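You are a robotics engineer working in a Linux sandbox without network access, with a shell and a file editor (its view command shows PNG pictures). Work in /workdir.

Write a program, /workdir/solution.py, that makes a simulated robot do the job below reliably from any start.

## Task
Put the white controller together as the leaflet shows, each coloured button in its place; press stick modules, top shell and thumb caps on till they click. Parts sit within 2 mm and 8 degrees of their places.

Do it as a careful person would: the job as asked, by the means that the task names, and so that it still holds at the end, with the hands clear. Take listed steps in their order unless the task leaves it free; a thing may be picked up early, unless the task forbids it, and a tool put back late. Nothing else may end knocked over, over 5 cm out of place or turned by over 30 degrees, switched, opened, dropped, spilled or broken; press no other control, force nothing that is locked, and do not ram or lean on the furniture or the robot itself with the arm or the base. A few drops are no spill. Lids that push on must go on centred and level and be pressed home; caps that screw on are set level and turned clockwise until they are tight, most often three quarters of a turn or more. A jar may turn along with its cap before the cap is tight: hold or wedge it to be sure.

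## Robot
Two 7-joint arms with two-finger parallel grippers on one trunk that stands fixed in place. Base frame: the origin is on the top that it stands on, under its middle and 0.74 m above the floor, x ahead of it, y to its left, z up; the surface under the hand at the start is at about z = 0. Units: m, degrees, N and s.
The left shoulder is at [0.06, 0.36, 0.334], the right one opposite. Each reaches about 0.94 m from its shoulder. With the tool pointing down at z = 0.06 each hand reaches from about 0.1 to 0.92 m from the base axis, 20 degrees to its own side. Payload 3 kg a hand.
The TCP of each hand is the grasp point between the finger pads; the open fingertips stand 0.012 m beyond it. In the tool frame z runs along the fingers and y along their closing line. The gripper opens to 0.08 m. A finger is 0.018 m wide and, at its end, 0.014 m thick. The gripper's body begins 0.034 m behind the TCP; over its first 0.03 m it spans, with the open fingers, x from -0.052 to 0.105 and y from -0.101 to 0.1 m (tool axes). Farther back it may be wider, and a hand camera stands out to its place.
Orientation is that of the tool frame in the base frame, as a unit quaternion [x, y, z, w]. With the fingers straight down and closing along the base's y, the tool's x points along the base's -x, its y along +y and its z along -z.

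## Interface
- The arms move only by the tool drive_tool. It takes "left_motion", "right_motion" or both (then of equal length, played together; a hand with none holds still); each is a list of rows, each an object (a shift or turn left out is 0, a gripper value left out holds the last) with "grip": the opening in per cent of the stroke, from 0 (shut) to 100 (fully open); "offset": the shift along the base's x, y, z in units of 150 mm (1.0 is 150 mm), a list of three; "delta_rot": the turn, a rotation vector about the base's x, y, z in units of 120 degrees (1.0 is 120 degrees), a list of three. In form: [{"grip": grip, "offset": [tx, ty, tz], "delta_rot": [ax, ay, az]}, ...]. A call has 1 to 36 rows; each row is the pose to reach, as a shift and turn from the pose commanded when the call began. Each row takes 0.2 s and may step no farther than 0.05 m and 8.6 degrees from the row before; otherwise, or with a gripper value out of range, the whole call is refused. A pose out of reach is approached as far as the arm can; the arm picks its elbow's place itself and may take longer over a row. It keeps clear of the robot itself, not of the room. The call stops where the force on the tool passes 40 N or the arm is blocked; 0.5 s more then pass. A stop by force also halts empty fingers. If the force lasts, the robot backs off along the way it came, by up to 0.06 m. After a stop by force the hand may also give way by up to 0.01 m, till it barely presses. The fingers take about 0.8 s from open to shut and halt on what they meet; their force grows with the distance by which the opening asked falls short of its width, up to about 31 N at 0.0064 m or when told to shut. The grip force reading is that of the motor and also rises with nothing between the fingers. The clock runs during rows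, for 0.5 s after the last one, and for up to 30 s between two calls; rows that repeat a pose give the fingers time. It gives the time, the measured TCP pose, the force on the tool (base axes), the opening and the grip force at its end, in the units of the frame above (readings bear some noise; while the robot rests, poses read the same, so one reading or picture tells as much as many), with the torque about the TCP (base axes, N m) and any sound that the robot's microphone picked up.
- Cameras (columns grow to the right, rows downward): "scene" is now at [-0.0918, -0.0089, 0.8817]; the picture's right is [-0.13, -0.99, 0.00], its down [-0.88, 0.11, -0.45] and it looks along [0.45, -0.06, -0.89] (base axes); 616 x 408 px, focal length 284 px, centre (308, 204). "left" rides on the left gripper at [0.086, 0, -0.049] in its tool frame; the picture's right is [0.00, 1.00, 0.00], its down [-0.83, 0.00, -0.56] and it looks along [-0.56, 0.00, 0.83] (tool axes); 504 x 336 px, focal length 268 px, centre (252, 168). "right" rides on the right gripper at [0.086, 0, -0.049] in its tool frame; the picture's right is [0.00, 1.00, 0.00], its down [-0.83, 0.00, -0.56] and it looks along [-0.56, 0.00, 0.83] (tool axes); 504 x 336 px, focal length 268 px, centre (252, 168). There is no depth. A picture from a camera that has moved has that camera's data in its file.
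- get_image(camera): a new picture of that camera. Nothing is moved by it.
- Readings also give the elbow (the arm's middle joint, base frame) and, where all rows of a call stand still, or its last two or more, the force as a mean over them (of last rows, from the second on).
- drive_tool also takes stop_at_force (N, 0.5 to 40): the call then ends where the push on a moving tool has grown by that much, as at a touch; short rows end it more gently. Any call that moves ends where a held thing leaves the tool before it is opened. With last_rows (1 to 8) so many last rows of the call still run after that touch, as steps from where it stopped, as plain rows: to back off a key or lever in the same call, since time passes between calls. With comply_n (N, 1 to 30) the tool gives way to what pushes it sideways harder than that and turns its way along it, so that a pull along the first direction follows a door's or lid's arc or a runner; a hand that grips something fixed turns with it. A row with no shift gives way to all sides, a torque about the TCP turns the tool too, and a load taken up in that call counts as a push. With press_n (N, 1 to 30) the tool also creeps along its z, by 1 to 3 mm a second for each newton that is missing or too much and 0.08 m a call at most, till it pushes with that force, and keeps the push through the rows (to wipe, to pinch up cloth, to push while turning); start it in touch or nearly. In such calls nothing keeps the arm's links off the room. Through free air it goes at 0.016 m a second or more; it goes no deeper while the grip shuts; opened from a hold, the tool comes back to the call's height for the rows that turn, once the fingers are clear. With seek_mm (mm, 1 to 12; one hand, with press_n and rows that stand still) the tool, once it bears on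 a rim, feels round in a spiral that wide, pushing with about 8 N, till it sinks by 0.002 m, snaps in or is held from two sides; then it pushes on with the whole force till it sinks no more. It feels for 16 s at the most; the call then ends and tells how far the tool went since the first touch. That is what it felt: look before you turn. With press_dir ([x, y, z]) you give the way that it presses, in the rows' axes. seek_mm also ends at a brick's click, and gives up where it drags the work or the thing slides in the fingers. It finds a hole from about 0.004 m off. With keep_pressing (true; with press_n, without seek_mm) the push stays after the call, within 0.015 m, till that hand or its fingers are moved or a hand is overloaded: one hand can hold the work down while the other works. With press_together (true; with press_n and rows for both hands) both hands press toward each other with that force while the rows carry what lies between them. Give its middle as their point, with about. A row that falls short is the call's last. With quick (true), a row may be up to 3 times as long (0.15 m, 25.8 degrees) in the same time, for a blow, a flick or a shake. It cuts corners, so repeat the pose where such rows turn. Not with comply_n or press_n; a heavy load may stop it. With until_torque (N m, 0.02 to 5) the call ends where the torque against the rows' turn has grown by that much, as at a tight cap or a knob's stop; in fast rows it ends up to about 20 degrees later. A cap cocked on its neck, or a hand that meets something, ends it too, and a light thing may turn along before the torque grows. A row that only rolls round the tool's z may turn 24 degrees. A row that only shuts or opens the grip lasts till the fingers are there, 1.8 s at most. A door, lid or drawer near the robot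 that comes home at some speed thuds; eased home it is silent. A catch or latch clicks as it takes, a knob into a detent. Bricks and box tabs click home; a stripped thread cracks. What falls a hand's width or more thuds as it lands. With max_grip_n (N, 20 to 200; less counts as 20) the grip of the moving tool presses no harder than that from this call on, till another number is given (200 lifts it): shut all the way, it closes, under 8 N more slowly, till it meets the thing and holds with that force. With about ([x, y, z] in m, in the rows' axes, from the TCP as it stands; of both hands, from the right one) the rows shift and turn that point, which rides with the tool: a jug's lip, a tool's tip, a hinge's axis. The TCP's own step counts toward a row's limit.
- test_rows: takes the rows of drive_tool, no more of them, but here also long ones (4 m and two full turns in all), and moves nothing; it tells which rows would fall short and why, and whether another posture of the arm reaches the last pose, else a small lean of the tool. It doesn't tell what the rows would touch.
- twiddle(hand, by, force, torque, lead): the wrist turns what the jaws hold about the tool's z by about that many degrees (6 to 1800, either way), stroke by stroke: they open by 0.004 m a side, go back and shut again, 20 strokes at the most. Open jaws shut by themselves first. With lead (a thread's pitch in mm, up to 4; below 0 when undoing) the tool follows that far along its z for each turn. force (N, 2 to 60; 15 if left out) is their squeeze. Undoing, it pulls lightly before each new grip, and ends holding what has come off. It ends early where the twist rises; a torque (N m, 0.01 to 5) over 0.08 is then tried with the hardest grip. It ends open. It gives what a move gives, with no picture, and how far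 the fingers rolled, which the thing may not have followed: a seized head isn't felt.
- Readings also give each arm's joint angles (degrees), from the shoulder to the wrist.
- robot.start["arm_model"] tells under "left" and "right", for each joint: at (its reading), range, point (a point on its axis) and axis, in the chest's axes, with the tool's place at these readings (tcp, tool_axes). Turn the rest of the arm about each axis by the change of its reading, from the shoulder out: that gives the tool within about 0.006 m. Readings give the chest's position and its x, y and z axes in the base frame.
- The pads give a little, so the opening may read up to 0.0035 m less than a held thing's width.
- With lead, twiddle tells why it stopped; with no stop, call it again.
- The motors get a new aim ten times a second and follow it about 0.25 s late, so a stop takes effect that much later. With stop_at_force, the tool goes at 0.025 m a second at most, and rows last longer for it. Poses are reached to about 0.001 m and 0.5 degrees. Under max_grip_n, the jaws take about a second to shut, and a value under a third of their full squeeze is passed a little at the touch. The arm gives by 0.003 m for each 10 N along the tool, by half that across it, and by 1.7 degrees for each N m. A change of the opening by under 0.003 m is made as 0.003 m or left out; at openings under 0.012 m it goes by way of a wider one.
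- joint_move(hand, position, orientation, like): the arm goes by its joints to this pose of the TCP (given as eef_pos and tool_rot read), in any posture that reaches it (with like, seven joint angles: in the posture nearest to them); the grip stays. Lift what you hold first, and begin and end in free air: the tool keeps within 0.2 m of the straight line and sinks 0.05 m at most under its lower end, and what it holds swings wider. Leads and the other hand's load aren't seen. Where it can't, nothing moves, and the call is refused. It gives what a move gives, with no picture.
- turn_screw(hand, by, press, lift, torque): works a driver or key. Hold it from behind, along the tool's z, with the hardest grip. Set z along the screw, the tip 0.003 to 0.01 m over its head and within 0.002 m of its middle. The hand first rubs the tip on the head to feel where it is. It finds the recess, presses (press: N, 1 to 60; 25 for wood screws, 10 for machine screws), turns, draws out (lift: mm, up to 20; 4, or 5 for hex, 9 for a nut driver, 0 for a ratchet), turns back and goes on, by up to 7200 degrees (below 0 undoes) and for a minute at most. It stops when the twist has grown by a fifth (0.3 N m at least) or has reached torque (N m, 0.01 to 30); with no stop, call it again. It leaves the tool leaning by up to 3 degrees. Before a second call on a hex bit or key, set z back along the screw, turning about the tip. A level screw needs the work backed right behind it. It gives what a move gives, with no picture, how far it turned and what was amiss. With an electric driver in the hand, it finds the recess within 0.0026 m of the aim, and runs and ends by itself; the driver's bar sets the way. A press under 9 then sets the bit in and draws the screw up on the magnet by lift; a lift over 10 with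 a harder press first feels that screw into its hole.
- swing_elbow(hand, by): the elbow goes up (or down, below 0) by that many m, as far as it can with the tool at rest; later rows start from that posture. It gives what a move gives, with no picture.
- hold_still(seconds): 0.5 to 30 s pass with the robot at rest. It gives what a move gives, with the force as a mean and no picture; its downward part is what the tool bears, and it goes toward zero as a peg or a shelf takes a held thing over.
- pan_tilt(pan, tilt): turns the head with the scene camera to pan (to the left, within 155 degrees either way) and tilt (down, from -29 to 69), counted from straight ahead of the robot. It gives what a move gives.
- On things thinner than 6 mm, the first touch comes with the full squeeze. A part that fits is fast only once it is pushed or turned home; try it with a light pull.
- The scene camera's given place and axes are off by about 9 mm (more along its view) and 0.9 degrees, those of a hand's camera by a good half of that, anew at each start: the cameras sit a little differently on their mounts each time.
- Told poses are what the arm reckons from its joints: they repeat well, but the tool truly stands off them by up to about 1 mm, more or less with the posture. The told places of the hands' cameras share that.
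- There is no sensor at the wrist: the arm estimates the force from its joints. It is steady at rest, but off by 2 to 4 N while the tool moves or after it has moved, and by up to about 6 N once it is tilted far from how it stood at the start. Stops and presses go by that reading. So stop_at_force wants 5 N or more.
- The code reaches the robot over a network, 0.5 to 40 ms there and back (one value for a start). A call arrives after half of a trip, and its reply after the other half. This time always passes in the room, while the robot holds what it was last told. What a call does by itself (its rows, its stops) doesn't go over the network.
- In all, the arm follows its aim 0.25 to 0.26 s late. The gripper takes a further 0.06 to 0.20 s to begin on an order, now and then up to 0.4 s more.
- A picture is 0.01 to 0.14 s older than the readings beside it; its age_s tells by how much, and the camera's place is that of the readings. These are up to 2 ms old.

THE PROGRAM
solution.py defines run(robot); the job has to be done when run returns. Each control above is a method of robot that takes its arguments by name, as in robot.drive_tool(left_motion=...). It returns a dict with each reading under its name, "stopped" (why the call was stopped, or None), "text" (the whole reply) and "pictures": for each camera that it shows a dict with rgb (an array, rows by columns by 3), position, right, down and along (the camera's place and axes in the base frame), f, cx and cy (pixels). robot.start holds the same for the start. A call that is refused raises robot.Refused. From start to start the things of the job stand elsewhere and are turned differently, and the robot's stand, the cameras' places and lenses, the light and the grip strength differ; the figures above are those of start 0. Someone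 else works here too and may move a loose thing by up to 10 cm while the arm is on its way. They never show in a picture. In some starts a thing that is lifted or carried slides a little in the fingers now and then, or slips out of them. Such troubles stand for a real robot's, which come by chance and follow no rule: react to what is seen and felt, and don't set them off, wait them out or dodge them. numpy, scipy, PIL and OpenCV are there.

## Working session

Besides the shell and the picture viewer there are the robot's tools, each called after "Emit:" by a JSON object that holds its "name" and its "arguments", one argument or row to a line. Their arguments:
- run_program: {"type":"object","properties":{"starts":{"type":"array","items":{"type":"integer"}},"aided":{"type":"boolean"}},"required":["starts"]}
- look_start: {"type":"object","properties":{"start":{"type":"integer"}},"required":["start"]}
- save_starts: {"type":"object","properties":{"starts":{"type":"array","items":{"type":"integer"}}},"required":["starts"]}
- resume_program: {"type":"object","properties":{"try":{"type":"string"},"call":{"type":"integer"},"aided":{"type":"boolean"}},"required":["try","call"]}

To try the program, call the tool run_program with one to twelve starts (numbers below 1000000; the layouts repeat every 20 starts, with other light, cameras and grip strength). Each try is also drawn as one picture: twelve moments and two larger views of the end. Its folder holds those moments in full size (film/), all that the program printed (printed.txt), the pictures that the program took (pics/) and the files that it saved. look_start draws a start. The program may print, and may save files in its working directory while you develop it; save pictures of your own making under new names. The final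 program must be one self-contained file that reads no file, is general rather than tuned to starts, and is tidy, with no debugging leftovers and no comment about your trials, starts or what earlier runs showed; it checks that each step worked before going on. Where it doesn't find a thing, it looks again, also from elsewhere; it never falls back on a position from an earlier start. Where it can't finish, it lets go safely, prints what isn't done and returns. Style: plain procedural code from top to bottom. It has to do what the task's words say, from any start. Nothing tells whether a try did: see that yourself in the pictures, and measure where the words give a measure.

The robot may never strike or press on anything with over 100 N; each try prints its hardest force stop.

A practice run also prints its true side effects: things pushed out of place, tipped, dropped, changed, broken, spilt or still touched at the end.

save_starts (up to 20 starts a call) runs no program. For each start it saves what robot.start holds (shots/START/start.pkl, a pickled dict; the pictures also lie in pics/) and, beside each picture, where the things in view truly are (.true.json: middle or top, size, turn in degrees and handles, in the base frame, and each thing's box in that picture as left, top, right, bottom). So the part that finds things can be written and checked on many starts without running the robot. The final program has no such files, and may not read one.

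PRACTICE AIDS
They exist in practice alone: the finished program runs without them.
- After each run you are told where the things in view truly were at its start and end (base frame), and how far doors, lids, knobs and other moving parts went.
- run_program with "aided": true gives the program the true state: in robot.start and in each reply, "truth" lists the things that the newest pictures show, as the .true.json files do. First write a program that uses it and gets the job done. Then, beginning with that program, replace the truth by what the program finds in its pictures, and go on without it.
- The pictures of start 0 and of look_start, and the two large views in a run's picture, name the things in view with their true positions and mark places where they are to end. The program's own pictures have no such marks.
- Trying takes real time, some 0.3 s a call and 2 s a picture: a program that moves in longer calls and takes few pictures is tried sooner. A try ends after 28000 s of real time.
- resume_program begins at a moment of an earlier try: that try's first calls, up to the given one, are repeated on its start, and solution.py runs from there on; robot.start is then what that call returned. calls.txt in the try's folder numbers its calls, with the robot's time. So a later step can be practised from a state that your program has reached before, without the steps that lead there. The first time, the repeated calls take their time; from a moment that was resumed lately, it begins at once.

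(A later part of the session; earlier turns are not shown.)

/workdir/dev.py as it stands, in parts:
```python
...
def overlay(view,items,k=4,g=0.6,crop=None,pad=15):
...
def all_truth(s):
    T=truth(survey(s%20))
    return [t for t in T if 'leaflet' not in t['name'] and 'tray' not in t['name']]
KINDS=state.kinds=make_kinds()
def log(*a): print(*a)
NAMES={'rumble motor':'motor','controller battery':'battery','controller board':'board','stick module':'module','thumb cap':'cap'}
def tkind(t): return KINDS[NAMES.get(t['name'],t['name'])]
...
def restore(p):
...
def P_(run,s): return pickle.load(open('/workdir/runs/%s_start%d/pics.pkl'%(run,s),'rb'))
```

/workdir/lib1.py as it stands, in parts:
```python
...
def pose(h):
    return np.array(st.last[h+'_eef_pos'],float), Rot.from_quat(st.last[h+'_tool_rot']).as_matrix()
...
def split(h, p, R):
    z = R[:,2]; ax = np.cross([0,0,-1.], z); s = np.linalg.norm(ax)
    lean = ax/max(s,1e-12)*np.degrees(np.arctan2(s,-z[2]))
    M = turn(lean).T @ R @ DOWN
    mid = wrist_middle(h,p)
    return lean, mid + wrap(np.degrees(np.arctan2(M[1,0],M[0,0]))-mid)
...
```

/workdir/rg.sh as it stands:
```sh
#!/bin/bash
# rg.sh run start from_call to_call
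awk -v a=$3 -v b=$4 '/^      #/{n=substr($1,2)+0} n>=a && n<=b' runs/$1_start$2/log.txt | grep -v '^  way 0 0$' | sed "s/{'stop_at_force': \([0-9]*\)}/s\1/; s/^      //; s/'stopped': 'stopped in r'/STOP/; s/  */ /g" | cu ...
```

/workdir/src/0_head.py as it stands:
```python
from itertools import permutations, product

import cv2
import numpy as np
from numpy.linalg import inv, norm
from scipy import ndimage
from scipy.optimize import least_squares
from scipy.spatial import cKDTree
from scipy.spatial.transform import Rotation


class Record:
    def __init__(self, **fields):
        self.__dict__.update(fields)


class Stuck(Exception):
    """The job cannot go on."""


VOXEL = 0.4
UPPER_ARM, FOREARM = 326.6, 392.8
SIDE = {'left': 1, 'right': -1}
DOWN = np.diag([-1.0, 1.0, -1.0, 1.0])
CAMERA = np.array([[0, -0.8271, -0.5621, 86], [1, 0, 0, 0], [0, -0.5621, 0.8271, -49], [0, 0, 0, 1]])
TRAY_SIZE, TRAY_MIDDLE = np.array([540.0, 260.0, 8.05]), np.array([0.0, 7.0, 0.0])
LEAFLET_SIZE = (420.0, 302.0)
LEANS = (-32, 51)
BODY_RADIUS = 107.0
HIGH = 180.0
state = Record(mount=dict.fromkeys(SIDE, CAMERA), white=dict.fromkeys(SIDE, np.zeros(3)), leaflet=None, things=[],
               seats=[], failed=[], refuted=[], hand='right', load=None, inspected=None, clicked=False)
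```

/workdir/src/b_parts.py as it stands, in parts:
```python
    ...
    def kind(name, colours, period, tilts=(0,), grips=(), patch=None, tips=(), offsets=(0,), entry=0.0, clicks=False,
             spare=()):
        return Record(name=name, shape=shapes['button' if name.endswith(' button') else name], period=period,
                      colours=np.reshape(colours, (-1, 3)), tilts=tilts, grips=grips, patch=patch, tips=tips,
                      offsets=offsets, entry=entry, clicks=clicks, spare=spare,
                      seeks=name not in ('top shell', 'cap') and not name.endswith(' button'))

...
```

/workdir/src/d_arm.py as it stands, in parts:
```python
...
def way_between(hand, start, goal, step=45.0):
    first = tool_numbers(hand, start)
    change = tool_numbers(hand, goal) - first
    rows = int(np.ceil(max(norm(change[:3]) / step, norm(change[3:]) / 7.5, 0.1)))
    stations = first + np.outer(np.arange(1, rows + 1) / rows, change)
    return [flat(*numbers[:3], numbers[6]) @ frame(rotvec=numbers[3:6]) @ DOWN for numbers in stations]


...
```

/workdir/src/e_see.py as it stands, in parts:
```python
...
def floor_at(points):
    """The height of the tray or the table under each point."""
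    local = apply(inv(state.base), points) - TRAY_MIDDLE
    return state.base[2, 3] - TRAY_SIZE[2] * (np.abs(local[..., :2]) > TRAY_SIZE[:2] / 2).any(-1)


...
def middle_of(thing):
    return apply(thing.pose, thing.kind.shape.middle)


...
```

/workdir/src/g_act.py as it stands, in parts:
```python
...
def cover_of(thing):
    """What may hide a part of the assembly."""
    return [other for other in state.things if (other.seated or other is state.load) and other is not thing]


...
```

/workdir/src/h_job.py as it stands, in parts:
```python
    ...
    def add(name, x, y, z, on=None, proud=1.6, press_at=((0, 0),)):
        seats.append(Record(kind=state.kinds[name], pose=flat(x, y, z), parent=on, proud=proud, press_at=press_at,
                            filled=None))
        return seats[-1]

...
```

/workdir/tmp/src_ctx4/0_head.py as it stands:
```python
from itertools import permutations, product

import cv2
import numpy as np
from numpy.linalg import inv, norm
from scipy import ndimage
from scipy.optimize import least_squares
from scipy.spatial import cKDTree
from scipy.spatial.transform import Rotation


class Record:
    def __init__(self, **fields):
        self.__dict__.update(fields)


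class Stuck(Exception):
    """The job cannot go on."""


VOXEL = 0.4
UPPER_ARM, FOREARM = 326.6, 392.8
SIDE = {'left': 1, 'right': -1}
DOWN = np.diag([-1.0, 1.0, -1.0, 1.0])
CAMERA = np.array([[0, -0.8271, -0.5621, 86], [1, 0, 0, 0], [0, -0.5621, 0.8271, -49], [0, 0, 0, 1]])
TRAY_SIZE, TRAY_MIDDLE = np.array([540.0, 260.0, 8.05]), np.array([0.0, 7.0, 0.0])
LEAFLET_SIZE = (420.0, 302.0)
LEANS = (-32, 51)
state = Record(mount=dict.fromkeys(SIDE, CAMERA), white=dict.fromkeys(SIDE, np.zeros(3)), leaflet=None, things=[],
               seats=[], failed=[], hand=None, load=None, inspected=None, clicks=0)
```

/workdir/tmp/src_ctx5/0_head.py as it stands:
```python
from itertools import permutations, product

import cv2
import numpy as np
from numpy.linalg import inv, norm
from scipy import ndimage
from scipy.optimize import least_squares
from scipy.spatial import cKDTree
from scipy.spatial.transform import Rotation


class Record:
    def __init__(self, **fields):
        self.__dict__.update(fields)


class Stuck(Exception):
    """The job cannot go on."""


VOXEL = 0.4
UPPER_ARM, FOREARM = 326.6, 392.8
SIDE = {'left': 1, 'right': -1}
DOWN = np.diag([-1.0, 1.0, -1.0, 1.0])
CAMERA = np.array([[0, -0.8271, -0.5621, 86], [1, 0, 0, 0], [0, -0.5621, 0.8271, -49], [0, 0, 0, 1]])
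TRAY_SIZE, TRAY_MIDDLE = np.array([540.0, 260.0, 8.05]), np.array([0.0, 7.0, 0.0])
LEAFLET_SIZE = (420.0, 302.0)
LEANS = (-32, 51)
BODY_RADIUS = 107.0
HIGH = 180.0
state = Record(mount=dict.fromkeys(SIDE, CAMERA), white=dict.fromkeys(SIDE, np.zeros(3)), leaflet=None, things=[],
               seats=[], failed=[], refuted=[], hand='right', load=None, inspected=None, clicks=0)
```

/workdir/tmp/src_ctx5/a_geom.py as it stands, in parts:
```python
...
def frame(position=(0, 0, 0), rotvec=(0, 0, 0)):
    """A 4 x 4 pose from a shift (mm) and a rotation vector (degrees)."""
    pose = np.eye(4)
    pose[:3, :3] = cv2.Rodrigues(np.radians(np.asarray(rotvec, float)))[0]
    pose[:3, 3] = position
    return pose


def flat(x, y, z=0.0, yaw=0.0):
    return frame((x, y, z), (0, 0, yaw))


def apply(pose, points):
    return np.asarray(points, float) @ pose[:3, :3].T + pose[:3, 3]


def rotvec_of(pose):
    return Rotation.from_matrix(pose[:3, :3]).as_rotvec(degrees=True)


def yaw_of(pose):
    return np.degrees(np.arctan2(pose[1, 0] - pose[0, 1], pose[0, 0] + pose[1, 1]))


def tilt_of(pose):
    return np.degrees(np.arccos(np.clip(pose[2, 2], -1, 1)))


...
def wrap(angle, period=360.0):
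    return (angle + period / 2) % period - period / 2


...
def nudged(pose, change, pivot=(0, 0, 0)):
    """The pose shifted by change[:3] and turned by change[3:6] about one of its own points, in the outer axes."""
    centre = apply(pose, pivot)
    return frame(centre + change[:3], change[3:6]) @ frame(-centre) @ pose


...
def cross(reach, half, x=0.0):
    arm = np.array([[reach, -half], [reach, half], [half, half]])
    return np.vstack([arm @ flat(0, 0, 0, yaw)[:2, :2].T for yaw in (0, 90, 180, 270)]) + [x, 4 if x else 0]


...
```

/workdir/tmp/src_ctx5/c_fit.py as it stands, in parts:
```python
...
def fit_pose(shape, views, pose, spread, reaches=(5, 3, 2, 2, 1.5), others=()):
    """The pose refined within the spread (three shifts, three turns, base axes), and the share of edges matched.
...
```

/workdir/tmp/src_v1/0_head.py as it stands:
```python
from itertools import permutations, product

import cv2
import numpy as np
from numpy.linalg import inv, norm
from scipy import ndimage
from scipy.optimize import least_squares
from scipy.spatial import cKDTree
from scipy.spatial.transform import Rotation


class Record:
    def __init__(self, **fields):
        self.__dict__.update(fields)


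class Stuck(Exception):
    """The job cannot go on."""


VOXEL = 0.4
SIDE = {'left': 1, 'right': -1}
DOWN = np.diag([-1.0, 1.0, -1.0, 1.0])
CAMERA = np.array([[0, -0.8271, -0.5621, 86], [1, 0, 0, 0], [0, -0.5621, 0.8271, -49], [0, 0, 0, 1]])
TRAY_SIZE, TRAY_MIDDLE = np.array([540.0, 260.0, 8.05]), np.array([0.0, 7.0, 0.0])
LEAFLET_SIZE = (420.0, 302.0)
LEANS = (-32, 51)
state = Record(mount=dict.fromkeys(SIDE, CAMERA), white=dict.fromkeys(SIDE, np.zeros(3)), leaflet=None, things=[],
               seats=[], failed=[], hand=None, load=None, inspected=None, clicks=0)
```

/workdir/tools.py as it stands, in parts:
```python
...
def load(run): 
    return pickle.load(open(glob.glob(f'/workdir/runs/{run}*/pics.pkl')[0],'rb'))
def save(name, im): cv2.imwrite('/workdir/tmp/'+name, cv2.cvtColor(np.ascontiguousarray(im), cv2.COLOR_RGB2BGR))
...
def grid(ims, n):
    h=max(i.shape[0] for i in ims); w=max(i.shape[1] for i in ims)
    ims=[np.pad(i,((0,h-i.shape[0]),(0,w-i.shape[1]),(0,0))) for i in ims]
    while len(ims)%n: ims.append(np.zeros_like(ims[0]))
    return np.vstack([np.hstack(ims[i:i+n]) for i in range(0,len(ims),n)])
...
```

```bash
cd /workdir; cat v.py; ./rg.sh 025 25 136 143; ./rg.sh 025 20 612 624; grep -n "^148 \|^147 " runs/025_start25/calls.txt; python v.py 025 1.5 25:141,172 20:619,621,626
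```

```text
from dev import *
import sys
def show(items,name,n=3,k=2,g=0.7):
    ims=[]
    for p in items:
        v=restore(p); im=up(gam(v.rgb,g),k).copy()
        if OV:
          for t in state.things:
            pose=v.told@t.held if t is state.load else t.pose
            i,px,_=visible_edges(t.kind.shape,inv(camera_of(v))@pose,v)
            for u,w in px[::2]: cv2.circle(im,(int(round((u+.5)*k-.5)),int(round((w+.5)*k-.5))),0,(255,0,0),-1)
        im=np.ascontiguousarray(im[::-1,::-1]); cv2.putText(im,'%s #%d'%(p['name'],p['call']),(5,20),0,0.6,(255,255,0),2); ims.append(im)
    save(name,grid(ims,n))
OV=True
if __name__=='__main__':
    run,k=sys.argv[1],float(sys.argv[2]); items=[]
    for a in sys.argv[3:]:
        if a=='-': OV=False; continue
        s,c=a.split(':'); P=P_(run,int(s)); items+=[min(P,key=lambda p:abs(p['call']-int(x))) for x in c.split(',')]
    show(items,'v.png',2 if k>1.3 else 3,k)
#136 r drive [287. -29.1 52.8] err [-0.3 -0. -0.7] F [-0.9, -0.4, 1.0] gap 59.8 [ 49 14 5 155 -6 11 31] 
 assembly 0.49 [ 0.32 -0.63 0.44] -0.16
 CHECK motor 0.50 [-0.17 -0.42 0.13] [-0.58 0.14 -3.14] False 0.50 0.34
STEP board t=215
 plan board right direct [273.13 231.55 19.98 0. 0. 0. 89.94] 56.3
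#138 r drive [272.7 271.1 60.4] err [-0.5 -0.5 -0.8] F [-1.1, -0.9, 1.6] gap 56.8 [ 55 44 18 98 -19 41 -7] 
#140 r drive [273. 231.3 32.9] err [-0.1 -0.3 -0.3] F [-1.2, 0.2, 1.3] gap 56.8 [ 53 42 17 107 -20 34 -7] 
 seen board [273.3 209.7 10.13] moved [-0.03 -1.85 -0. ] tilt 0.0 yaw -90 score 0.40
 plan board right direct [273.18 229.66 19.98 0. 0. 0. 89.69] 56.3
#142 r drive [273.2 230. 32.9] err [ 0. 0.3 -0.3] F [-1.5, 0.8, 1.6] gap 56.8 [ 53 42 17 107 -20 34 -7] 
#143 r drive s8 [273.5 229.2 24. ] err [ 0.3 -0.5 -1. ] F [-0.4, -0.1, 1.2] gap 56.8 [ 53 43 17 107 -21 33 -6] 
#612 l drive [337.5 31.2 37.1] err [ 0. 0.1 -0.2] F [-0.2, 0.8, 2.4] gap 62.6 [ 58 20 -6 149 12 12 -47] 
#613 l drive [337.6 31. 49.1] err [ 0.1 -0.1 -0.2] F [-0.3, 1.6, 1.6] gap 62.6 [ 59 18 -7 149 10 13 -46] 
STEP cap t=925
 plan cap right direct [309.54 135.33 25.14 0. 0. 0. 89.92] 29
#614 l drive [363.7 0.6 200.2] err [-0. 0.6 0.2] F [0.5, 1.1, 1.1] gap 79.6 [ 61 -1 -11 142 0 39 -39] 
#615 l swing [499.4 420.4 419.7] err [-0.6 0.4 -0.3] F [-0.3, 1.7, 0.7] gap 79.6 [ -7 -21 -1 128 0 73 -53] 
#616 l drive [499.8 419.8 419.6] err [-0.2 -0.2 -0.4] F [-0.1, 1.6, 0.7] gap 79.6 [ -7 -21 -1 128 0 73 -53] 
#617 r swing [309.5 175.3 199.5] err [-0.1 -0. -0.5] F [2.3, -1.4, 0.8] gap 79.9 [ 65 16 0 117 0 46 -25] 
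#618 r drive [309.4 175.4 69.7] err [-0.2 0.1 0.2] F [2.2, -0.6, 1.1] gap 28.6 [ 64 31 1 118 -1 31 -24] 
#620 r drive [309.1 135.3 41. ] err [-0.4 -0. -0.5] F [2.4, -1.2, 0.6] gap 28.6 [ 63 31 0 125 1 24 -27] 
 seen cap [310.82 135.95 14.34] moved [1.28 0.62 0. ] tilt 0.0 yaw -0 score 0.50
 plan cap right direct [310.9 135.82 25.14 0. 0. 0. 89.59] 29
#622 r drive [310.8 135.7 41.2] err [-0.1 -0.1 -0.3] F [2.1, -0.8, 0.6] gap 28.6 [ 63 31 0 125 1 24 -27] 
#623 r drive s8 [310.9 135.7 30.2] err [-0. -0.1 0.1] F [2.9, -1.1, 1.3] gap 28.6 [ 63 32 0 124 1 23 -27] 
#624 r drive s8 [310.9 135.7 25.1] err [-0. -0.1 -0. ] F [3.0, 0.2, 0.4] gap 28.6 [ 63 33 0 124 1 23 -27] 
147:147 229.0 s drive_tool
148:148 229.8 s drive_tool
```

View /workdir/tmp/v.png

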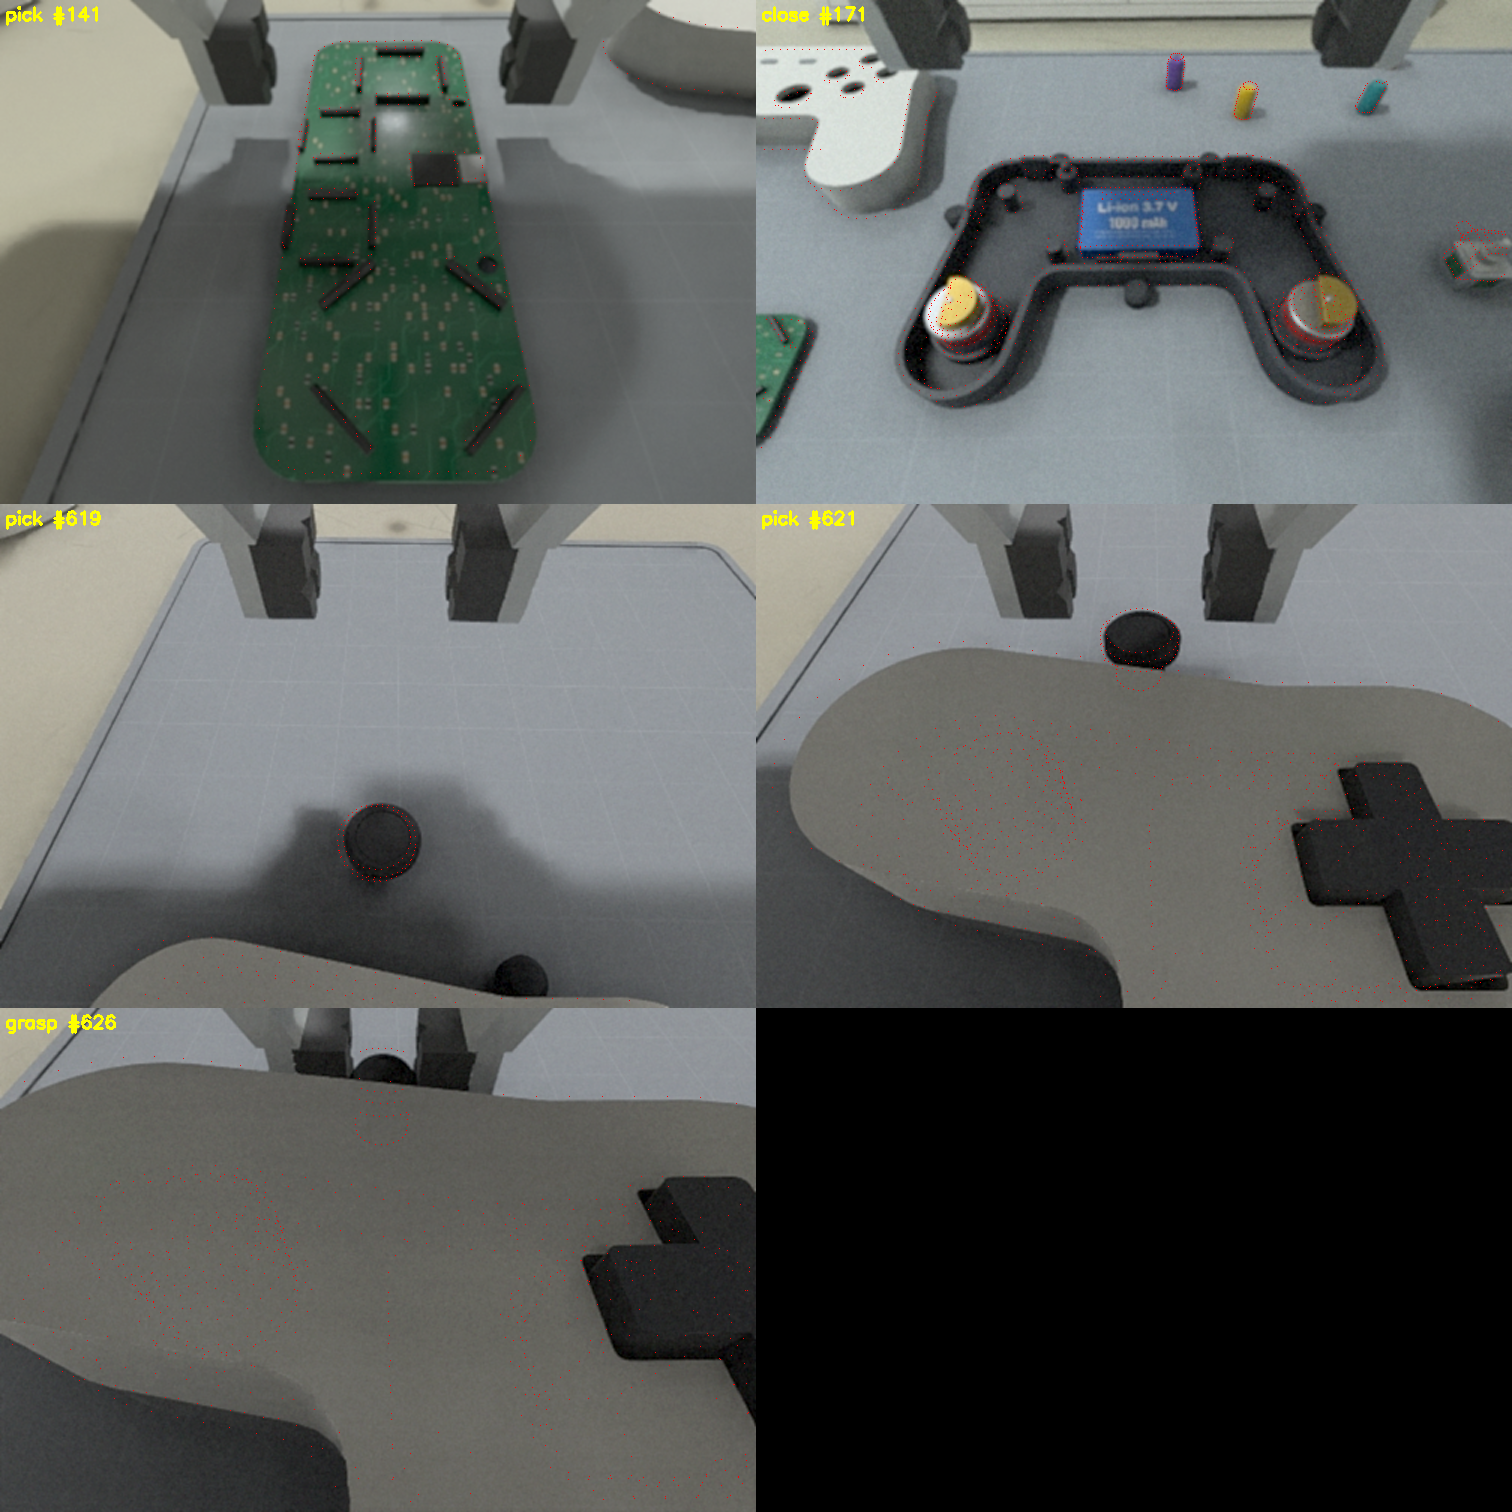

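```bash
cd /workdir; cat > t20.py <<'E'
from dev import *
import re
S=pickle.load(open(glob.glob('shots/0/start.pkl')[0],'rb')); M=S['arm_model']
print({k:(np.round(v,3).tolist()) for k,v in M['right'].items()})
def fk(hand,q):
    m=M[hand]; T=frame((0,0,334)); ax=[];pt=[]
    for a,at,p,x in zip(q,m['at'],m['point'],m['axis']):
        p=1000*np.array(p); ax.append(T[:3,:3]@x); pt.append(apply(T,p))
        T=T@frame(p,np.multiply(x,a-at))@frame(-p)
    E=frame(1000*np.array(m['tcp'])); E[:3,:3]=np.array(m['tool_axes']).T
    T=T@E; ax=np.array(ax); J=np.r_[np.cross(ax,T[:3,3]-np.array(pt)).T/1000,ax.T]
    return T,J
def sim(hand,q,poses,w=1.0,k=0,rest=None):
    q=np.array(q,float)
    for P in poses:
        for _ in range(2):
            T,J=fk(hand,q); e=np.r_[(P-T)[:3,3]/1000,np.radians(rotvec_of(P@inv(T)))]
            Ji=np.linalg.pinv(J); q=q+np.degrees(Ji@e)
    return q
if __name__=='__main__':
  state.base=flat(338,30,7,-90); rows=[]
  for f in sorted(glob.glob('runs/025_start*/log.txt')):
    last={}
    for l in open(f):
        if l.startswith('      #') and l.split()[2] in('drive','swing'):
            h='left' if l.split()[1]=='l' else 'right'; j=np.array([int(x) for x in re.search(r'gap \S+ \[([^\]]*)\]',l).group(1).split()])
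            if h in last and l.split()[2]=='drive' and abs(j-last[h]).max()>25:
                A,B=fk(h,last[h])[0],fk(h,j)[0]; z=max(A[2,3],B[2,3],70); A2,B2=A.copy(),B.copy(); A2[2,3]=B2[2,3]=z
                q=sim(h,last[h],way_between(h,A,A2,15)+way_between(h,A2,B2,15)+way_between(h,B2,B,15))
                rows.append((last[h][2],j[2],q[2],norm(rotvec_of(inv(A)@B)),norm((A-B)[:3,3])))
            last[h]=j
  R=np.array(rows); print(len(R)); d=R[:,1]-R[:,0]; p=R[:,2]-R[:,0]
  print('rms drift',d.std(),'resid',(d-p).std(),'slope',np.polyfit(p,d,1),np.percentile(abs(d-p),[50,90,99,100]))
  print(R[np.argsort(-abs(d))[:14]].round())
  for lo,hi in((0,20),(20,40),(40,70),(70,110),(110,181)):
      m=(R[:,3]>=lo)&(R[:,3]<hi); print(lo,hi,m.sum(),np.percentile(abs(d[m]),[50,90,100]))
E
python t20.py
```

```text
Traceback (most recent call last):
  File "/workdir/t20.py", line 4, in <module>
    print({k:(np.round(v,3).tolist()) for k,v in M['right'].items()})
              ~~~~~~~~^^^^^
numpy._core._exceptions._UFuncOutputCastingError: Cannot cast ufunc 'multiply' output from dtype('float64') to dtype('bool') with casting rule 'same_kind'
```

```bash
cd /workdir; sed -i "s/^print({k:(np.round.*/if __name__=='__main__': print(str(M['right'])[:1500])/" t20.py; python t20.py
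```

```text
{'at': [21.11, 2.81, 4.77, 112.75, -0.26, 64.45, 26.0], 'range': [[-164.0, 164.0], [-99.0, 99.0], [-164.0, 164.0], [6.0, 174.0], [-164.0, 164.0], [-33.0, 179.0], [-209.0, 119.0]], 'point': [[0.06, -0.36, 0.0], [0.06, -0.36, 0.0], [0.0744, -0.3544, 0.3157], [0.1486, -0.3184, 0.3116], [0.4921, -0.1514, 0.2205], [0.4921, -0.1514, 0.2205], [0.5712, -0.1128, 0.1135]], 'axis': [[0.0, 0.0, 1.0], [-0.3602, 0.9329, 0.0], [0.0457, 0.0176, 0.9988], [-0.4365, 0.8997, 0.0041], [0.811, 0.3954, -0.4312], [-0.4382, 0.8989, 0.0], [0.0, 0.0, -1.0]], 'slides': [False, False, False, False, False, False, False], 'tcp': [0.5712, -0.1128, 0.0135], 'tool_axes': [[-1.0, 0.0003, 0.0], [0.0002, 1.0, 0.0], [0.0, 0.0, -1.0]]}
519
rms drift 16.344448496509344 resid 3.7799642692291138 slope [0.99 0.01] [ 1.16  3.59 12.21 58.27]
[[  2.  76.  78.  47. 169.]
 [  2.  73.  60.  76. 146.]
 [ 11. -59. -53. 141. 190.]
 [-27.  35.  31. 127. 138.]
 [ 59. 114. 120.  32.  96.]
 [-11.  42.  41.  83. 128.]
 [-11.  40.  40. 122.  85.]
 [-22.  28.  28. 122.  87.]
 [-37.  13.  13.  98.  30.]
 [-22.  28.  26.  71.  22.]
 [ 76. 125. 135.  33.  65.]
 [ 10.  56.  55.  78.  42.]
 [ -2. -45. -35. 130.  96.]
 [-10.  33.  33.  87.  30.]]
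0 20 82 [ 4. 14. 21.]
20 40 75 [ 5. 16. 55.]
40 70 147 [10. 15. 74.]
70 110 157 [13. 24. 71.]
110 181 58 [26.  38.6 70. ]
```

```bash
cd /workdir; f(){ awk "/STEP $2/{f=1} /STEP $3/{f=0} f" runs/025_start$1/log.txt | grep -v "^  way" | grep -v "^      #[0-9]* . \(drive\|swing\|above\)" | sed "s/^      //; s/ F .*gap/ gap/; s/{'stopped.*//; s/  */ /g" | cut -c1-140; }; f 22 "button pad" "yellow"; echo; f 22 "orange" "top"; echo;  f 38 teal yellow | tail -42
```

```text
STEP button pad t=326
 plan button pad left move [ 481.08 -226.48 18.4 0. 13. 0. -9.88] 42.1
 seen button pad [ 486.99 -225.94 7.69] moved [-0.53 1.66 1.16] tilt 14.7 yaw 37 score 0.63
 plan button pad left move [ 486.44 -225.87 17.17 -0. 13. 0. -7.97] 42.1
 taken 0.62 [ 0.21 -0.03 0.06] gap 31.6
 put down [ 413.34 -190.45 20.11 -0. -1.66 0. 0. ] tilt 1.2074182697257333e-06
 held 0.65 [0.19 0. 0.01] [ 0.18 0.17 -0.14]
 plan button pad left direct [ 416.4 -190.24 22.05 0. 0. 0. -45.35] 49.4
 seen button pad [ 416.52 -190.31 10.2 ] moved [ 0.12 -0.07 0. ] tilt 0.0 yaw 45 score 0.67
 plan button pad left direct [ 416.49 -190.26 22.05 0. 0. 0. -45.22] 49.4
 taken 0.65 [-0.67 -0.07 -0.07] gap 38.2
 assembly 0.66 [0.28 0.12 0.42] 0.07
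 carrier board 0.61 [ 0.29 -0.28 0.57] -0.02
 held 0.64 [ 0.25 -0.03 -0.11] [-0.1 -0.17 -0.09]
#265 l touch [341.6 -11.7 36.5] err [-0. 0.1 -0.6] gap 38.2 [ 47 23 5 142 -7 15 -33] 
 assembly 0.64 [0.28 0.08 0.37] 0.06
 carrier board 0.59 [-0.03 0.22 0.61] -0.26
 CHECK button pad 0.67 [-0.21 0.31 -0.13] [-0.12 0.09 0.2 ] False 0.67 0.35
STEP teal button t=383
 plan teal button left direct [487.18 -93.07 21. 0. 0. 0. 0.07] 19
 seen teal button [483.56 -91.56 7.5 ] moved [-0.12 1.51 0. ] tilt 0.0 yaw 1 score 0.61
 plan teal button left direct [486.42 -91.29 21. 0. 0. 0. 0.59] 19
 taken 0.57 [-2.44 -0.09 -0.01] gap 8.6
 assembly 0.64 [0.01 0.07 0.6 ] -0.01
 carrier button pad 0.65 [-0.82 0.67 1.23] 0.30
 held 0.78 [ 0.16 -0.1 0.01] [ 0.02 -0.01 0. ]
#289 l touch [342.5 0.2 49.5] err [ 0.1 -0.4 3.7] gap 8.6 [ 58 20 -5 144 7 16 16] 
 held 0.54 [0.33 0.27 0.01] [-0.03 -0. 0. ]
#295 l touch [342.8 0.4 49.1] err [ 0.4 -0.2 3.3] gap 8.6 [ 58 20 -5 144 7 16 16] 
 held 0.64 [0.05 0.14 0.01] [-0.04 -0.01 0.01]
#300 l touch [343.8 0.3 49.3] err [ 1.4 -0.3 3.5] gap 8.6 [ 58 20 -5 144 7 16 16] 
 held 0.57 [-0.01 0.09 0.01] [-0.03 -0.01 0.01]
#304 l touch [341.2 0.6 49.4] err [-1.2 0. 3.6] gap 8.6 [ 59 20 -6 144 6 16 18] 
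 held 0.57 [0.03 0.14 0.01] [-0.02 -0.01 0.01]
#310 l touch [343.1 1.4 49.4] err [0.7 0.8 3.6] gap 8.6 [ 58 20 -5 144 7 16 16] 
 held 0.59 [0.21 0.08 0. ] [-0.01 0.01 0.01]
#314 l touch [342. -0.7 49.5] err [-0.4 -1.3 3.7] gap 8.6 [ 58 20 -5 144 6 16 17] 
 held 0.63 [0.1 0.13 0.01] [-0.03 -0.01 0.01]
#321 l touch [342.1 1.3 49.3] err [-0.3 0.7 3.5] gap 8.6 [ 58 20 -5 144 6 16 17] 
 held 0.59 [0.33 0.2 0. ] [-0.01 0. -0.01]
#328 l touch [343.3 -1.7 44.9] err [ 0.9 -2.3 -0.9] gap 8.6 [ 58 21 -5 144 6 15 17] 
 assembly 0.62 [0.22 0.01 0.37] -0.14
 carrier button pad 0.56 [-0.49 -0.83 0.09] -0.39
 CHECK teal button 0.59 [-0.07 -0.08 -0.2 ] [0.2 0.26 0.14] False 0.59 0.49

STEP orange button t=649
 plan orange button left direct [485.87 104.72 21. 0. 0. 0. -14.21] 19
 seen orange button [487.32 104.54 7.5 ] moved [-1.94 0.68 0. ] tilt 0.0 yaw -0 score 0.62
 plan orange button left direct [483.52 105.74 21. 0. 0. 0. -15.4 ] 19
 taken 0.37 [-2.15 -0.05 -0.01] gap 7.8
 assembly 0.66 [-0.01 0.07 0.8 ] -0.04
 carrier button pad 0.59 [-0.16 -0.34 0.89] 0.21
 held 0.90 [ 0.25 -0.14 -0. ] [-0.01 0.05 -0.01]
#481 l touch [322. -11.3 50.2] err [-0.3 0.1 3.3] gap 7.8 [ 83 22 -23 144 27 18 36] 
 held 0.56 [ 0.15 -0.04 -0. ] [-0. 0.01 -0. ]
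#488 l touch [322.3 -11.7 50.4] err [-0. -0.3 3.5] gap 7.8 [ 82 22 -23 144 28 18 35] 
 held 0.53 [ 0.17 -0.05 -0. ] [-0. 0.02 -0. ]
#494 l touch [323.6 -12.1 49.6] err [ 1.3 -0.7 2.7] gap 7.8 [ 82 22 -22 143 28 19 35] 
 held 0.65 [0.42 0.01 0. ] [-0. 0.04 -0.01]
#501 l touch [321.8 -12.3 50.6] err [-0.5 -0.9 3.7] gap 7.8 [ 83 22 -23 144 27 18 37] 
 held 0.58 [ 0.15 -0.07 -0. ] [ 0. 0. -0.]
#506 l touch [322.8 -10.9 50.4] err [0.5 0.5 3.5] gap 7.8 [ 82 22 -22 144 27 18 36] 
 held 0.63 [ 0.18 -0.07 0. ] [ 0. 0.01 -0. ]
#513 l touch [322. -13.6 50.4] err [-0.3 -2.2 3.5] gap 7.8 [ 82 22 -22 143 27 19 36] 
 held 0.59 [ 0.18 -0.06 0. ] [ 0. 0. -0.]
#518 l touch [321.7 -10.4 50.6] err [-0.6 1. 3.7] gap 7.8 [ 82 22 -22 144 26 18 36] 
 held 0.64 [ 0.27 -0.18 0.01] [ 0.01 0. -0. ]
#525 l touch [322.4 -13.3 49. ] err [ 0.1 -1.9 2.1] gap 7.8 [ 81 22 -22 143 27 18 36] 
 assembly 0.66 [-0.11 -0.03 0.73] -0.11
 carrier button pad 0.53 [ 0.37 -0.53 0.43] 0.33
 CHECK orange button 0.66 [-0.19 -0.51 0.01] [-1.72 -0.03 -0.13] False 0.66 0.43

 carrier button pad 0.62 [ 0.17 -0.66 0.39] -0.08
 found top shell [347.24 210.46 16.33] tilt 0 score 0.75
 found orange button [442.86 195.16 3.5 ] tilt 91 score 0.80
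 found cap [207. -99.62 14.38] tilt 0 score 0.63
 found cap [ 206.69 -149.42 14.38] tilt 0 score 0.57
 found teal button [386.31 28.47 15.68] tilt 0 score 0.60
 found purple button [358.86 -40.08 15.68] tilt 0 score 0.55
 found yellow button [400.23 -38.95 15.68] tilt 0 score 0.33
 plan teal button right direct [389.69 27.54 26.18 0. 0. 0. 164.62] 19
 seen teal button [384.82 29.85 15.68] moved [-1.49 1.38 0. ] tilt 0.0 yaw -0 score 0.66
 plan teal button right direct [388.24 28.93 26.18 0. 0. 0. 164.91] 19
 taken 0.72 [-0.27 -0.08 0.03] gap 8.1
 assembly 0.59 [0.22 0.17 0.29] -0.42
 carrier button pad 0.62 [ 0.45 -0.35 0.66] 0.06
 held 0.13 [0.2 0.07 0.01] [-0. -0.01 -0. ]
 SLID 0.85 [-1.66 -0.05 3.75] [-0. 0.66 -0. ]
 put down [382.19 30.38 29.72 0. -0.61 0. 0. ] tilt 0.008503155026498753
 held 0.04 [-0.32 -0.06 -0.01] [ 0. -0. 0.]
 SLID 0.96 [-0.89 -0.06 2.64] [-0.05 0.57 0. ]
 put down [381.02 30.45 32.29 0. -1.18 0. 0. ] tilt 0.05771439237857453
 held 0.96 [-0.02 -0.02 0. ] [ 0. -0.02 0. ]
 assembly 0.54 [ 1.58 -2.63 -1.84] 0.38
 assembly 0.73 [-1.51 3.04 -0.07] 0.96
 carrier button pad 0.69 [ 0.16 -0.01 -0.03] 0.33
 found top shell [347.14 208.62 16.33] tilt 0 score 0.85
 found cap [ 208.21 -148.53 14.38] tilt 0 score 0.65
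 found orange button [441.92 193.4 3.59] tilt 88 score 0.75
 found purple button [359.51 -39.35 15.68] tilt 0 score 0.67
 found teal button [387.99 30.67 15.68] tilt 0 score 0.57
 found yellow button [400.22 -37.94 15.68] tilt 0 score 0.55
 found cap [ 211.22 -102.42 14.38] tilt 0 score 0.45
 plan teal button left direct [ 391.49 30.68 26.18 0. 0. 0. -179.78] 19
 seen teal button [385.77 30.91 15.68] moved [-2.22 0.24 0. ] tilt 0.0 yaw 0 score 0.76
 plan teal button left direct [ 389.22 30.93 26.18 0. 0. 0. -179.8 ] 19
 taken 0.95 [-1.07 0.14 0.01] gap 8.4
 assembly 0.68 [-0.13 0.28 0.16] 0.06
 carrier button pad 0.56 [0.08 0.08 0.01] 0.20
 held 0.91 [0.06 0.1 0.01] [ 0.01 0.02 -0. ]
#543 l touch [295.9 -2.5 42.7] err [-0.1 -0. -1.1] gap 8.4 [ 40 20 13 148 -20 14 -138] 
 assembly 0.68 [-0.12 0.05 0.14] -0.03
 carrier button pad 0.62 [ 0.02 -0.13 -0.06] -0.29
 CHECK teal button 0.62 [-0.41 0.33 -0.61] [-0.07 -0.47 -0.1 ] False 0.62 0.62
```

```bash
cd /workdir; cat > t21.py <<'E'
from dev import *
import re,collections
Z=collections.defaultdict(set)
for s in range(20):
    for t in all_truth(s):
        if t['tilt']<2 or abs(t['tilt']-90)<3: Z[t['name'].split()[-1],round(t['tilt']/90)*90].add((round(1000*t['centre'][2],1),*np.round(1000*np.array(t['foot_top_z']),1).tolist()))
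for k in Z: print(k,sorted(Z[k]))
D=collections.defaultdict(list)
for f in sorted(glob.glob('runs/02[45]_start*/log.txt')):
    for l in open(f):
        if l.startswith('  seen'):
            m=re.match(r'  seen (.*?) \[([^\]]*)\].*tilt (\S+)',l); name=m.group(1).split()[-1]; z=float(m.group(2).split()[2]); tilt=float(m.group(3)); full=m.group(1)
        if l.startswith('  plan'): hand=l.split('direct' if 'direct ' in l else 'move')[0].split()[-1]; direct='direct [' in l
        if l.startswith('  taken') and tilt<0.1 and direct:
            D[full if 'pad' in full else name,z-KINDS[full].shape.middle[2]>3].append(float(re.search(r'\[([^\]]*)\]',l).group(1).split()[0]))
for k in sorted(D): print(k,len(D[k]),'mean %.2f sd %.2f'%(np.mean(D[k]),np.std(D[k])),np.round(np.percentile(D[k],[0,100]),1))
E
python t21.py
```

```text
('motor', 0) [(12.0, 0.0, 24.0), (19.0, 7.0, 31.0)]
('battery', 0) [(11.0, 7.0, 15.0)]
('board', 0) [(11.0, 7.0, 14.0)]
('pad', 0) [(3.0, 0.0, 7.0), (9.0, 0.0, 19.0), (10.0, 7.0, 14.0), (16.0, 7.0, 26.0)]
('module', 90) [(15.0, 7.0, 23.0)]
('shell', 0) [(16.0, 7.0, 26.0), (17.0, 7.0, 27.0)]
('button', 0) [(9.0, 0.0, 17.0), (16.0, 7.0, 24.0)]
('cap', 0) [(14.0, 7.0, 21.0)]
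('module', 0) [(18.0, 7.0, 30.0)]
('motor', 90) [(10.0, -4.0, 24.0), (10.0, -2.0, 22.0)]
('button', 90) [(5.0, -2.0, 11.0), (5.0, -1.0, 10.0)]
('battery', np.True_) 16 mean 0.05 sd 0.50 [-0.8  1.3]
('board', np.True_) 16 mean -0.31 sd 0.47 [-1.2  0.4]
('button', np.False_) 8 mean -1.82 sd 0.62 [-2.6 -0.9]
('button', np.True_) 60 mean -0.67 sd 0.85 [-2.7  1.4]
('button pad', np.False_) 5 mean -1.52 sd 0.25 [-1.9 -1.2]
('button pad', np.True_) 11 mean -0.79 sd 0.57 [-1.6  0.4]
('cap', np.True_) 32 mean 0.29 sd 0.91 [-1.4  2.6]
('direction pad', np.False_) 8 mean -0.99 sd 0.81 [-2.   0.5]
('direction pad', np.True_) 10 mean -0.17 sd 0.44 [-1.   0.6]
('module', np.True_) 33 mean -0.38 sd 0.60 [-2.   0.6]
('motor', np.False_) 4 mean -1.28 sd 0.97 [-2.4  0.3]
('motor', np.True_) 30 mean -0.37 sd 0.46 [-1.1  0.5]
('shell', np.True_) 17 mean 0.24 sd 0.40 [-0.3  1.2]
```

```bash
cd /workdir; sed -i 's/np.array(\[540.0, 260.0, 8.05\])/np.array([540.0, 260.0, 7.05])/' src/0_head.py; cat > t22.py <<'E'
from dev import *
import sys
ims=[]
for s in (20,22,23,24,25,26,27,29,30,31,38,39):
    P=P_('025',s); out=[]
    for a,b,c in zip(P,P[1:],P[2:]):
        if a['name']==b['name']=='pick' and c['name']=='grasp' and any(n=='motor' and h is not None for n,_,_,h in c['things']):
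            V=[restore(a),restore(b)]; pose=[p for n,p,_,h in c['things'] if h is not None][0]
            if tilt_of(pose)>5: continue
            T=min([t for t in b['truth'] if t['name']=='rumble motor'],key=lambda t:norm(1000*np.array(t['centre'][:2])-pose[:2,3]))
            sh=KINDS['motor'].shape
            fits=[fit_pose(sh,V,nudged(pose,[0,0,0,0,0,y]),[1,1,1.2,0,0,8],(3,2,1.5)) for y in (-10,0,10)]
            out.append('%.0f(rel %.0f)'%(wrap(yaw_of(pose)-T['yaw']),wrap(yaw_of(pose)-yaw_of(V[1].told@DOWN)))+str(['%.0f/%.2f'%(wrap(yaw_of(p)-T['yaw']),m) for p,m in fits]).replace("'",""))
            if abs(wrap(yaw_of(pose)-T['yaw']))>3.5: ims+=[overlay(v,[(sh,pose)],k=4,crop=90) for v in V]
    print(s,*out)
save('v.png',grid(ims,4))
E
python t22.py
```

```text
20 2(rel 91)[-0/0.52, 3/0.52, 15/0.46] 1(rel 65)[-5/0.48, 1/0.51, 5/0.47] 2(rel 34)[1/0.57, 2/0.58, 9/0.54]
22 -2(rel 102)[-6/0.57, -3/0.57, 6/0.55] -1(rel 45)[-2/0.63, -1/0.64, 4/0.61]
23 6(rel -131)[0/0.63, 1/0.64, 11/0.62] 0(rel -179)[-1/0.61, 0/0.61, 1/0.61]
24 -0(rel -166)[-1/0.57, -0/0.57, 0/0.57] 0(rel 11)[-1/0.66, 0/0.65, 5/0.65]
25 1(rel -153)[1/0.50, 2/0.49, 2/0.49] 8(rel -125)[3/0.49, 10/0.55, 13/0.47]
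26 1(rel -91)[1/0.57, 1/0.58, 3/0.56] 1(rel -77)[-5/0.52, 1/0.56, 1/0.56]
27 0(rel 173)[-0/0.56, -0/0.56, 0/0.56] -1(rel 164)[-2/0.62, -1/0.62, 0/0.62]
29 -1(rel 102)[-9/0.52, -1/0.53, -0/0.53] -4(rel -47)[-5/0.57, -3/0.59, -2/0.58]
30 -0(rel 32)[-1/0.61, -0/0.61, 1/0.60] -2(rel 93)[-3/0.56, -2/0.56, -2/0.56]
31 1(rel -16)[-0/0.59, 1/0.58, 1/0.59] -1(rel 1)[-1/0.61, -1/0.61, 1/0.60]
38 2(rel -97)[-2/0.56, 2/0.57, 12/0.55] 0(rel 39)[-0/0.59, 0/0.59, 1/0.58]
39 4(rel -139)[-0/0.47, 1/0.47, 6/0.46] -0(rel 74)[-3/0.40, -0/0.40, 6/0.39]
```

View /workdir/tmp/v.png

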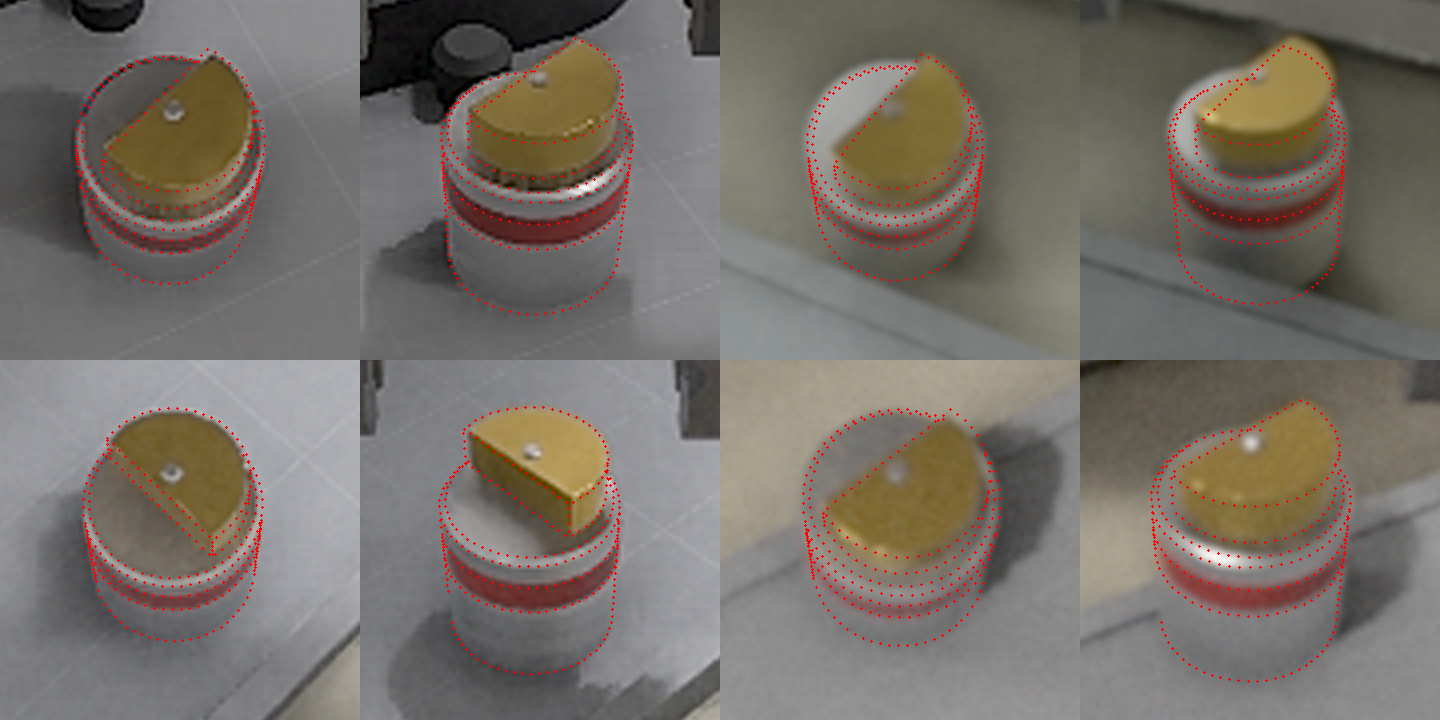

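```bash
cd /workdir; cat > t23.py <<'E'
from dev import *
import sys
sh=KINDS['motor'].shape; R=[]
def multi(V,pose,spread,others=()):
    fits=[fit_pose(sh,V,nudged(pose,[0,0,0,0,0,y]),spread,(3,2,2,1.5,1.5),others) for y in (-8,0,8)]
    return max(fits,key=lambda f:f[1])[0]
for s in (20,22,23,24,25,26,27,29,30,31,38,39):
    P=P_('025',s); n=0
    for a,b,c in zip(P,P[1:],P[2:]):
        if a['name']==b['name']=='pick' and c['name']=='grasp' and any(n=='motor' and h is not None for n,_,_,h in c['things']):
            V=[restore(a),restore(b)]; pose=[p for n,p,_,h in c['things'] if h is not None][0].copy(); others=()
            if tilt_of(pose)>5: continue
            pose[2,3]=floor_at(pose[:3,3]); tag='pick'
        elif a['name']==b['name']=='check' and not any(n=='board' and st for n,_,st,_ in c['things']):
            V=[restore(a),restore(b)]; th=min([t for t in state.things if t.kind.name!='lower shell' and not t.seated],key=lambda t:norm(middle_of(t)-V[1].told[:3,3]))
            if th.kind.name!='motor': continue
            pose=th.pose; others=cover_of(th); tag='check'
        else: continue
        T=min([t for t in b['truth'] if t['name']=='rumble motor'],key=lambda t:norm(1000*np.array(t['centre'][:2])-pose[:2,3]))
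        e=lambda p:wrap(yaw_of(p)-T['yaw'])
        r=[e(pose),e(fit_pose(sh,V,pose,[1,1,1.2,0,0,6],(3,2,2,2,1.5,1.5),others)[0]),e(fit_pose(sh,V,pose,[1,1,1.2,0,0,10],(4,3,3,2,2,2,1.5,1.5),others)[0]),e(multi(V,pose,[1,1,1.2,0,0,6],others))]
        R.append(r)
        if max(np.abs(r))>2.5: print(s,tag,np.round(r,1))
print(np.sqrt((np.array(R)**2).mean(0)),len(R))
E
python t23.py
```

```text
20 pick [ 2.5  2.3  2.6 -0.1]
22 pick [-2.4 -2.6 -2.6 -2.6]
22 check [-1.6 -3.  -3.  -2.9]
23 pick [5.8 1.3 0.8 1.3]
23 check [6.  2.2 1.9 2.2]
24 pick [0.2 0.4 0.4 3.7]
25 pick [8.4 3.8 3.3 2.6]
25 check [7.3 2.7 2.3 2.8]
26 check [0.  2.1 2.4 3.5]
26 check [1.3 4.9 5.4 5. ]
29 check [-2.1 -2.9 -2.9 -2.9]
29 pick [-3.6 -2.7 -2.7 -4.3]
29 check [-3.3 -0.9 -0.8 -0.9]
30 check [-7.3 -2.  -1.8 -2. ]
39 pick [3.6 0.9 0.8 0.7]
39 check [3.7 3.2 3.1 3.2]
39 check [-2.2 -3.6 -0.1 -4. ]
[2.68 1.79 1.71 1.94] 49
```

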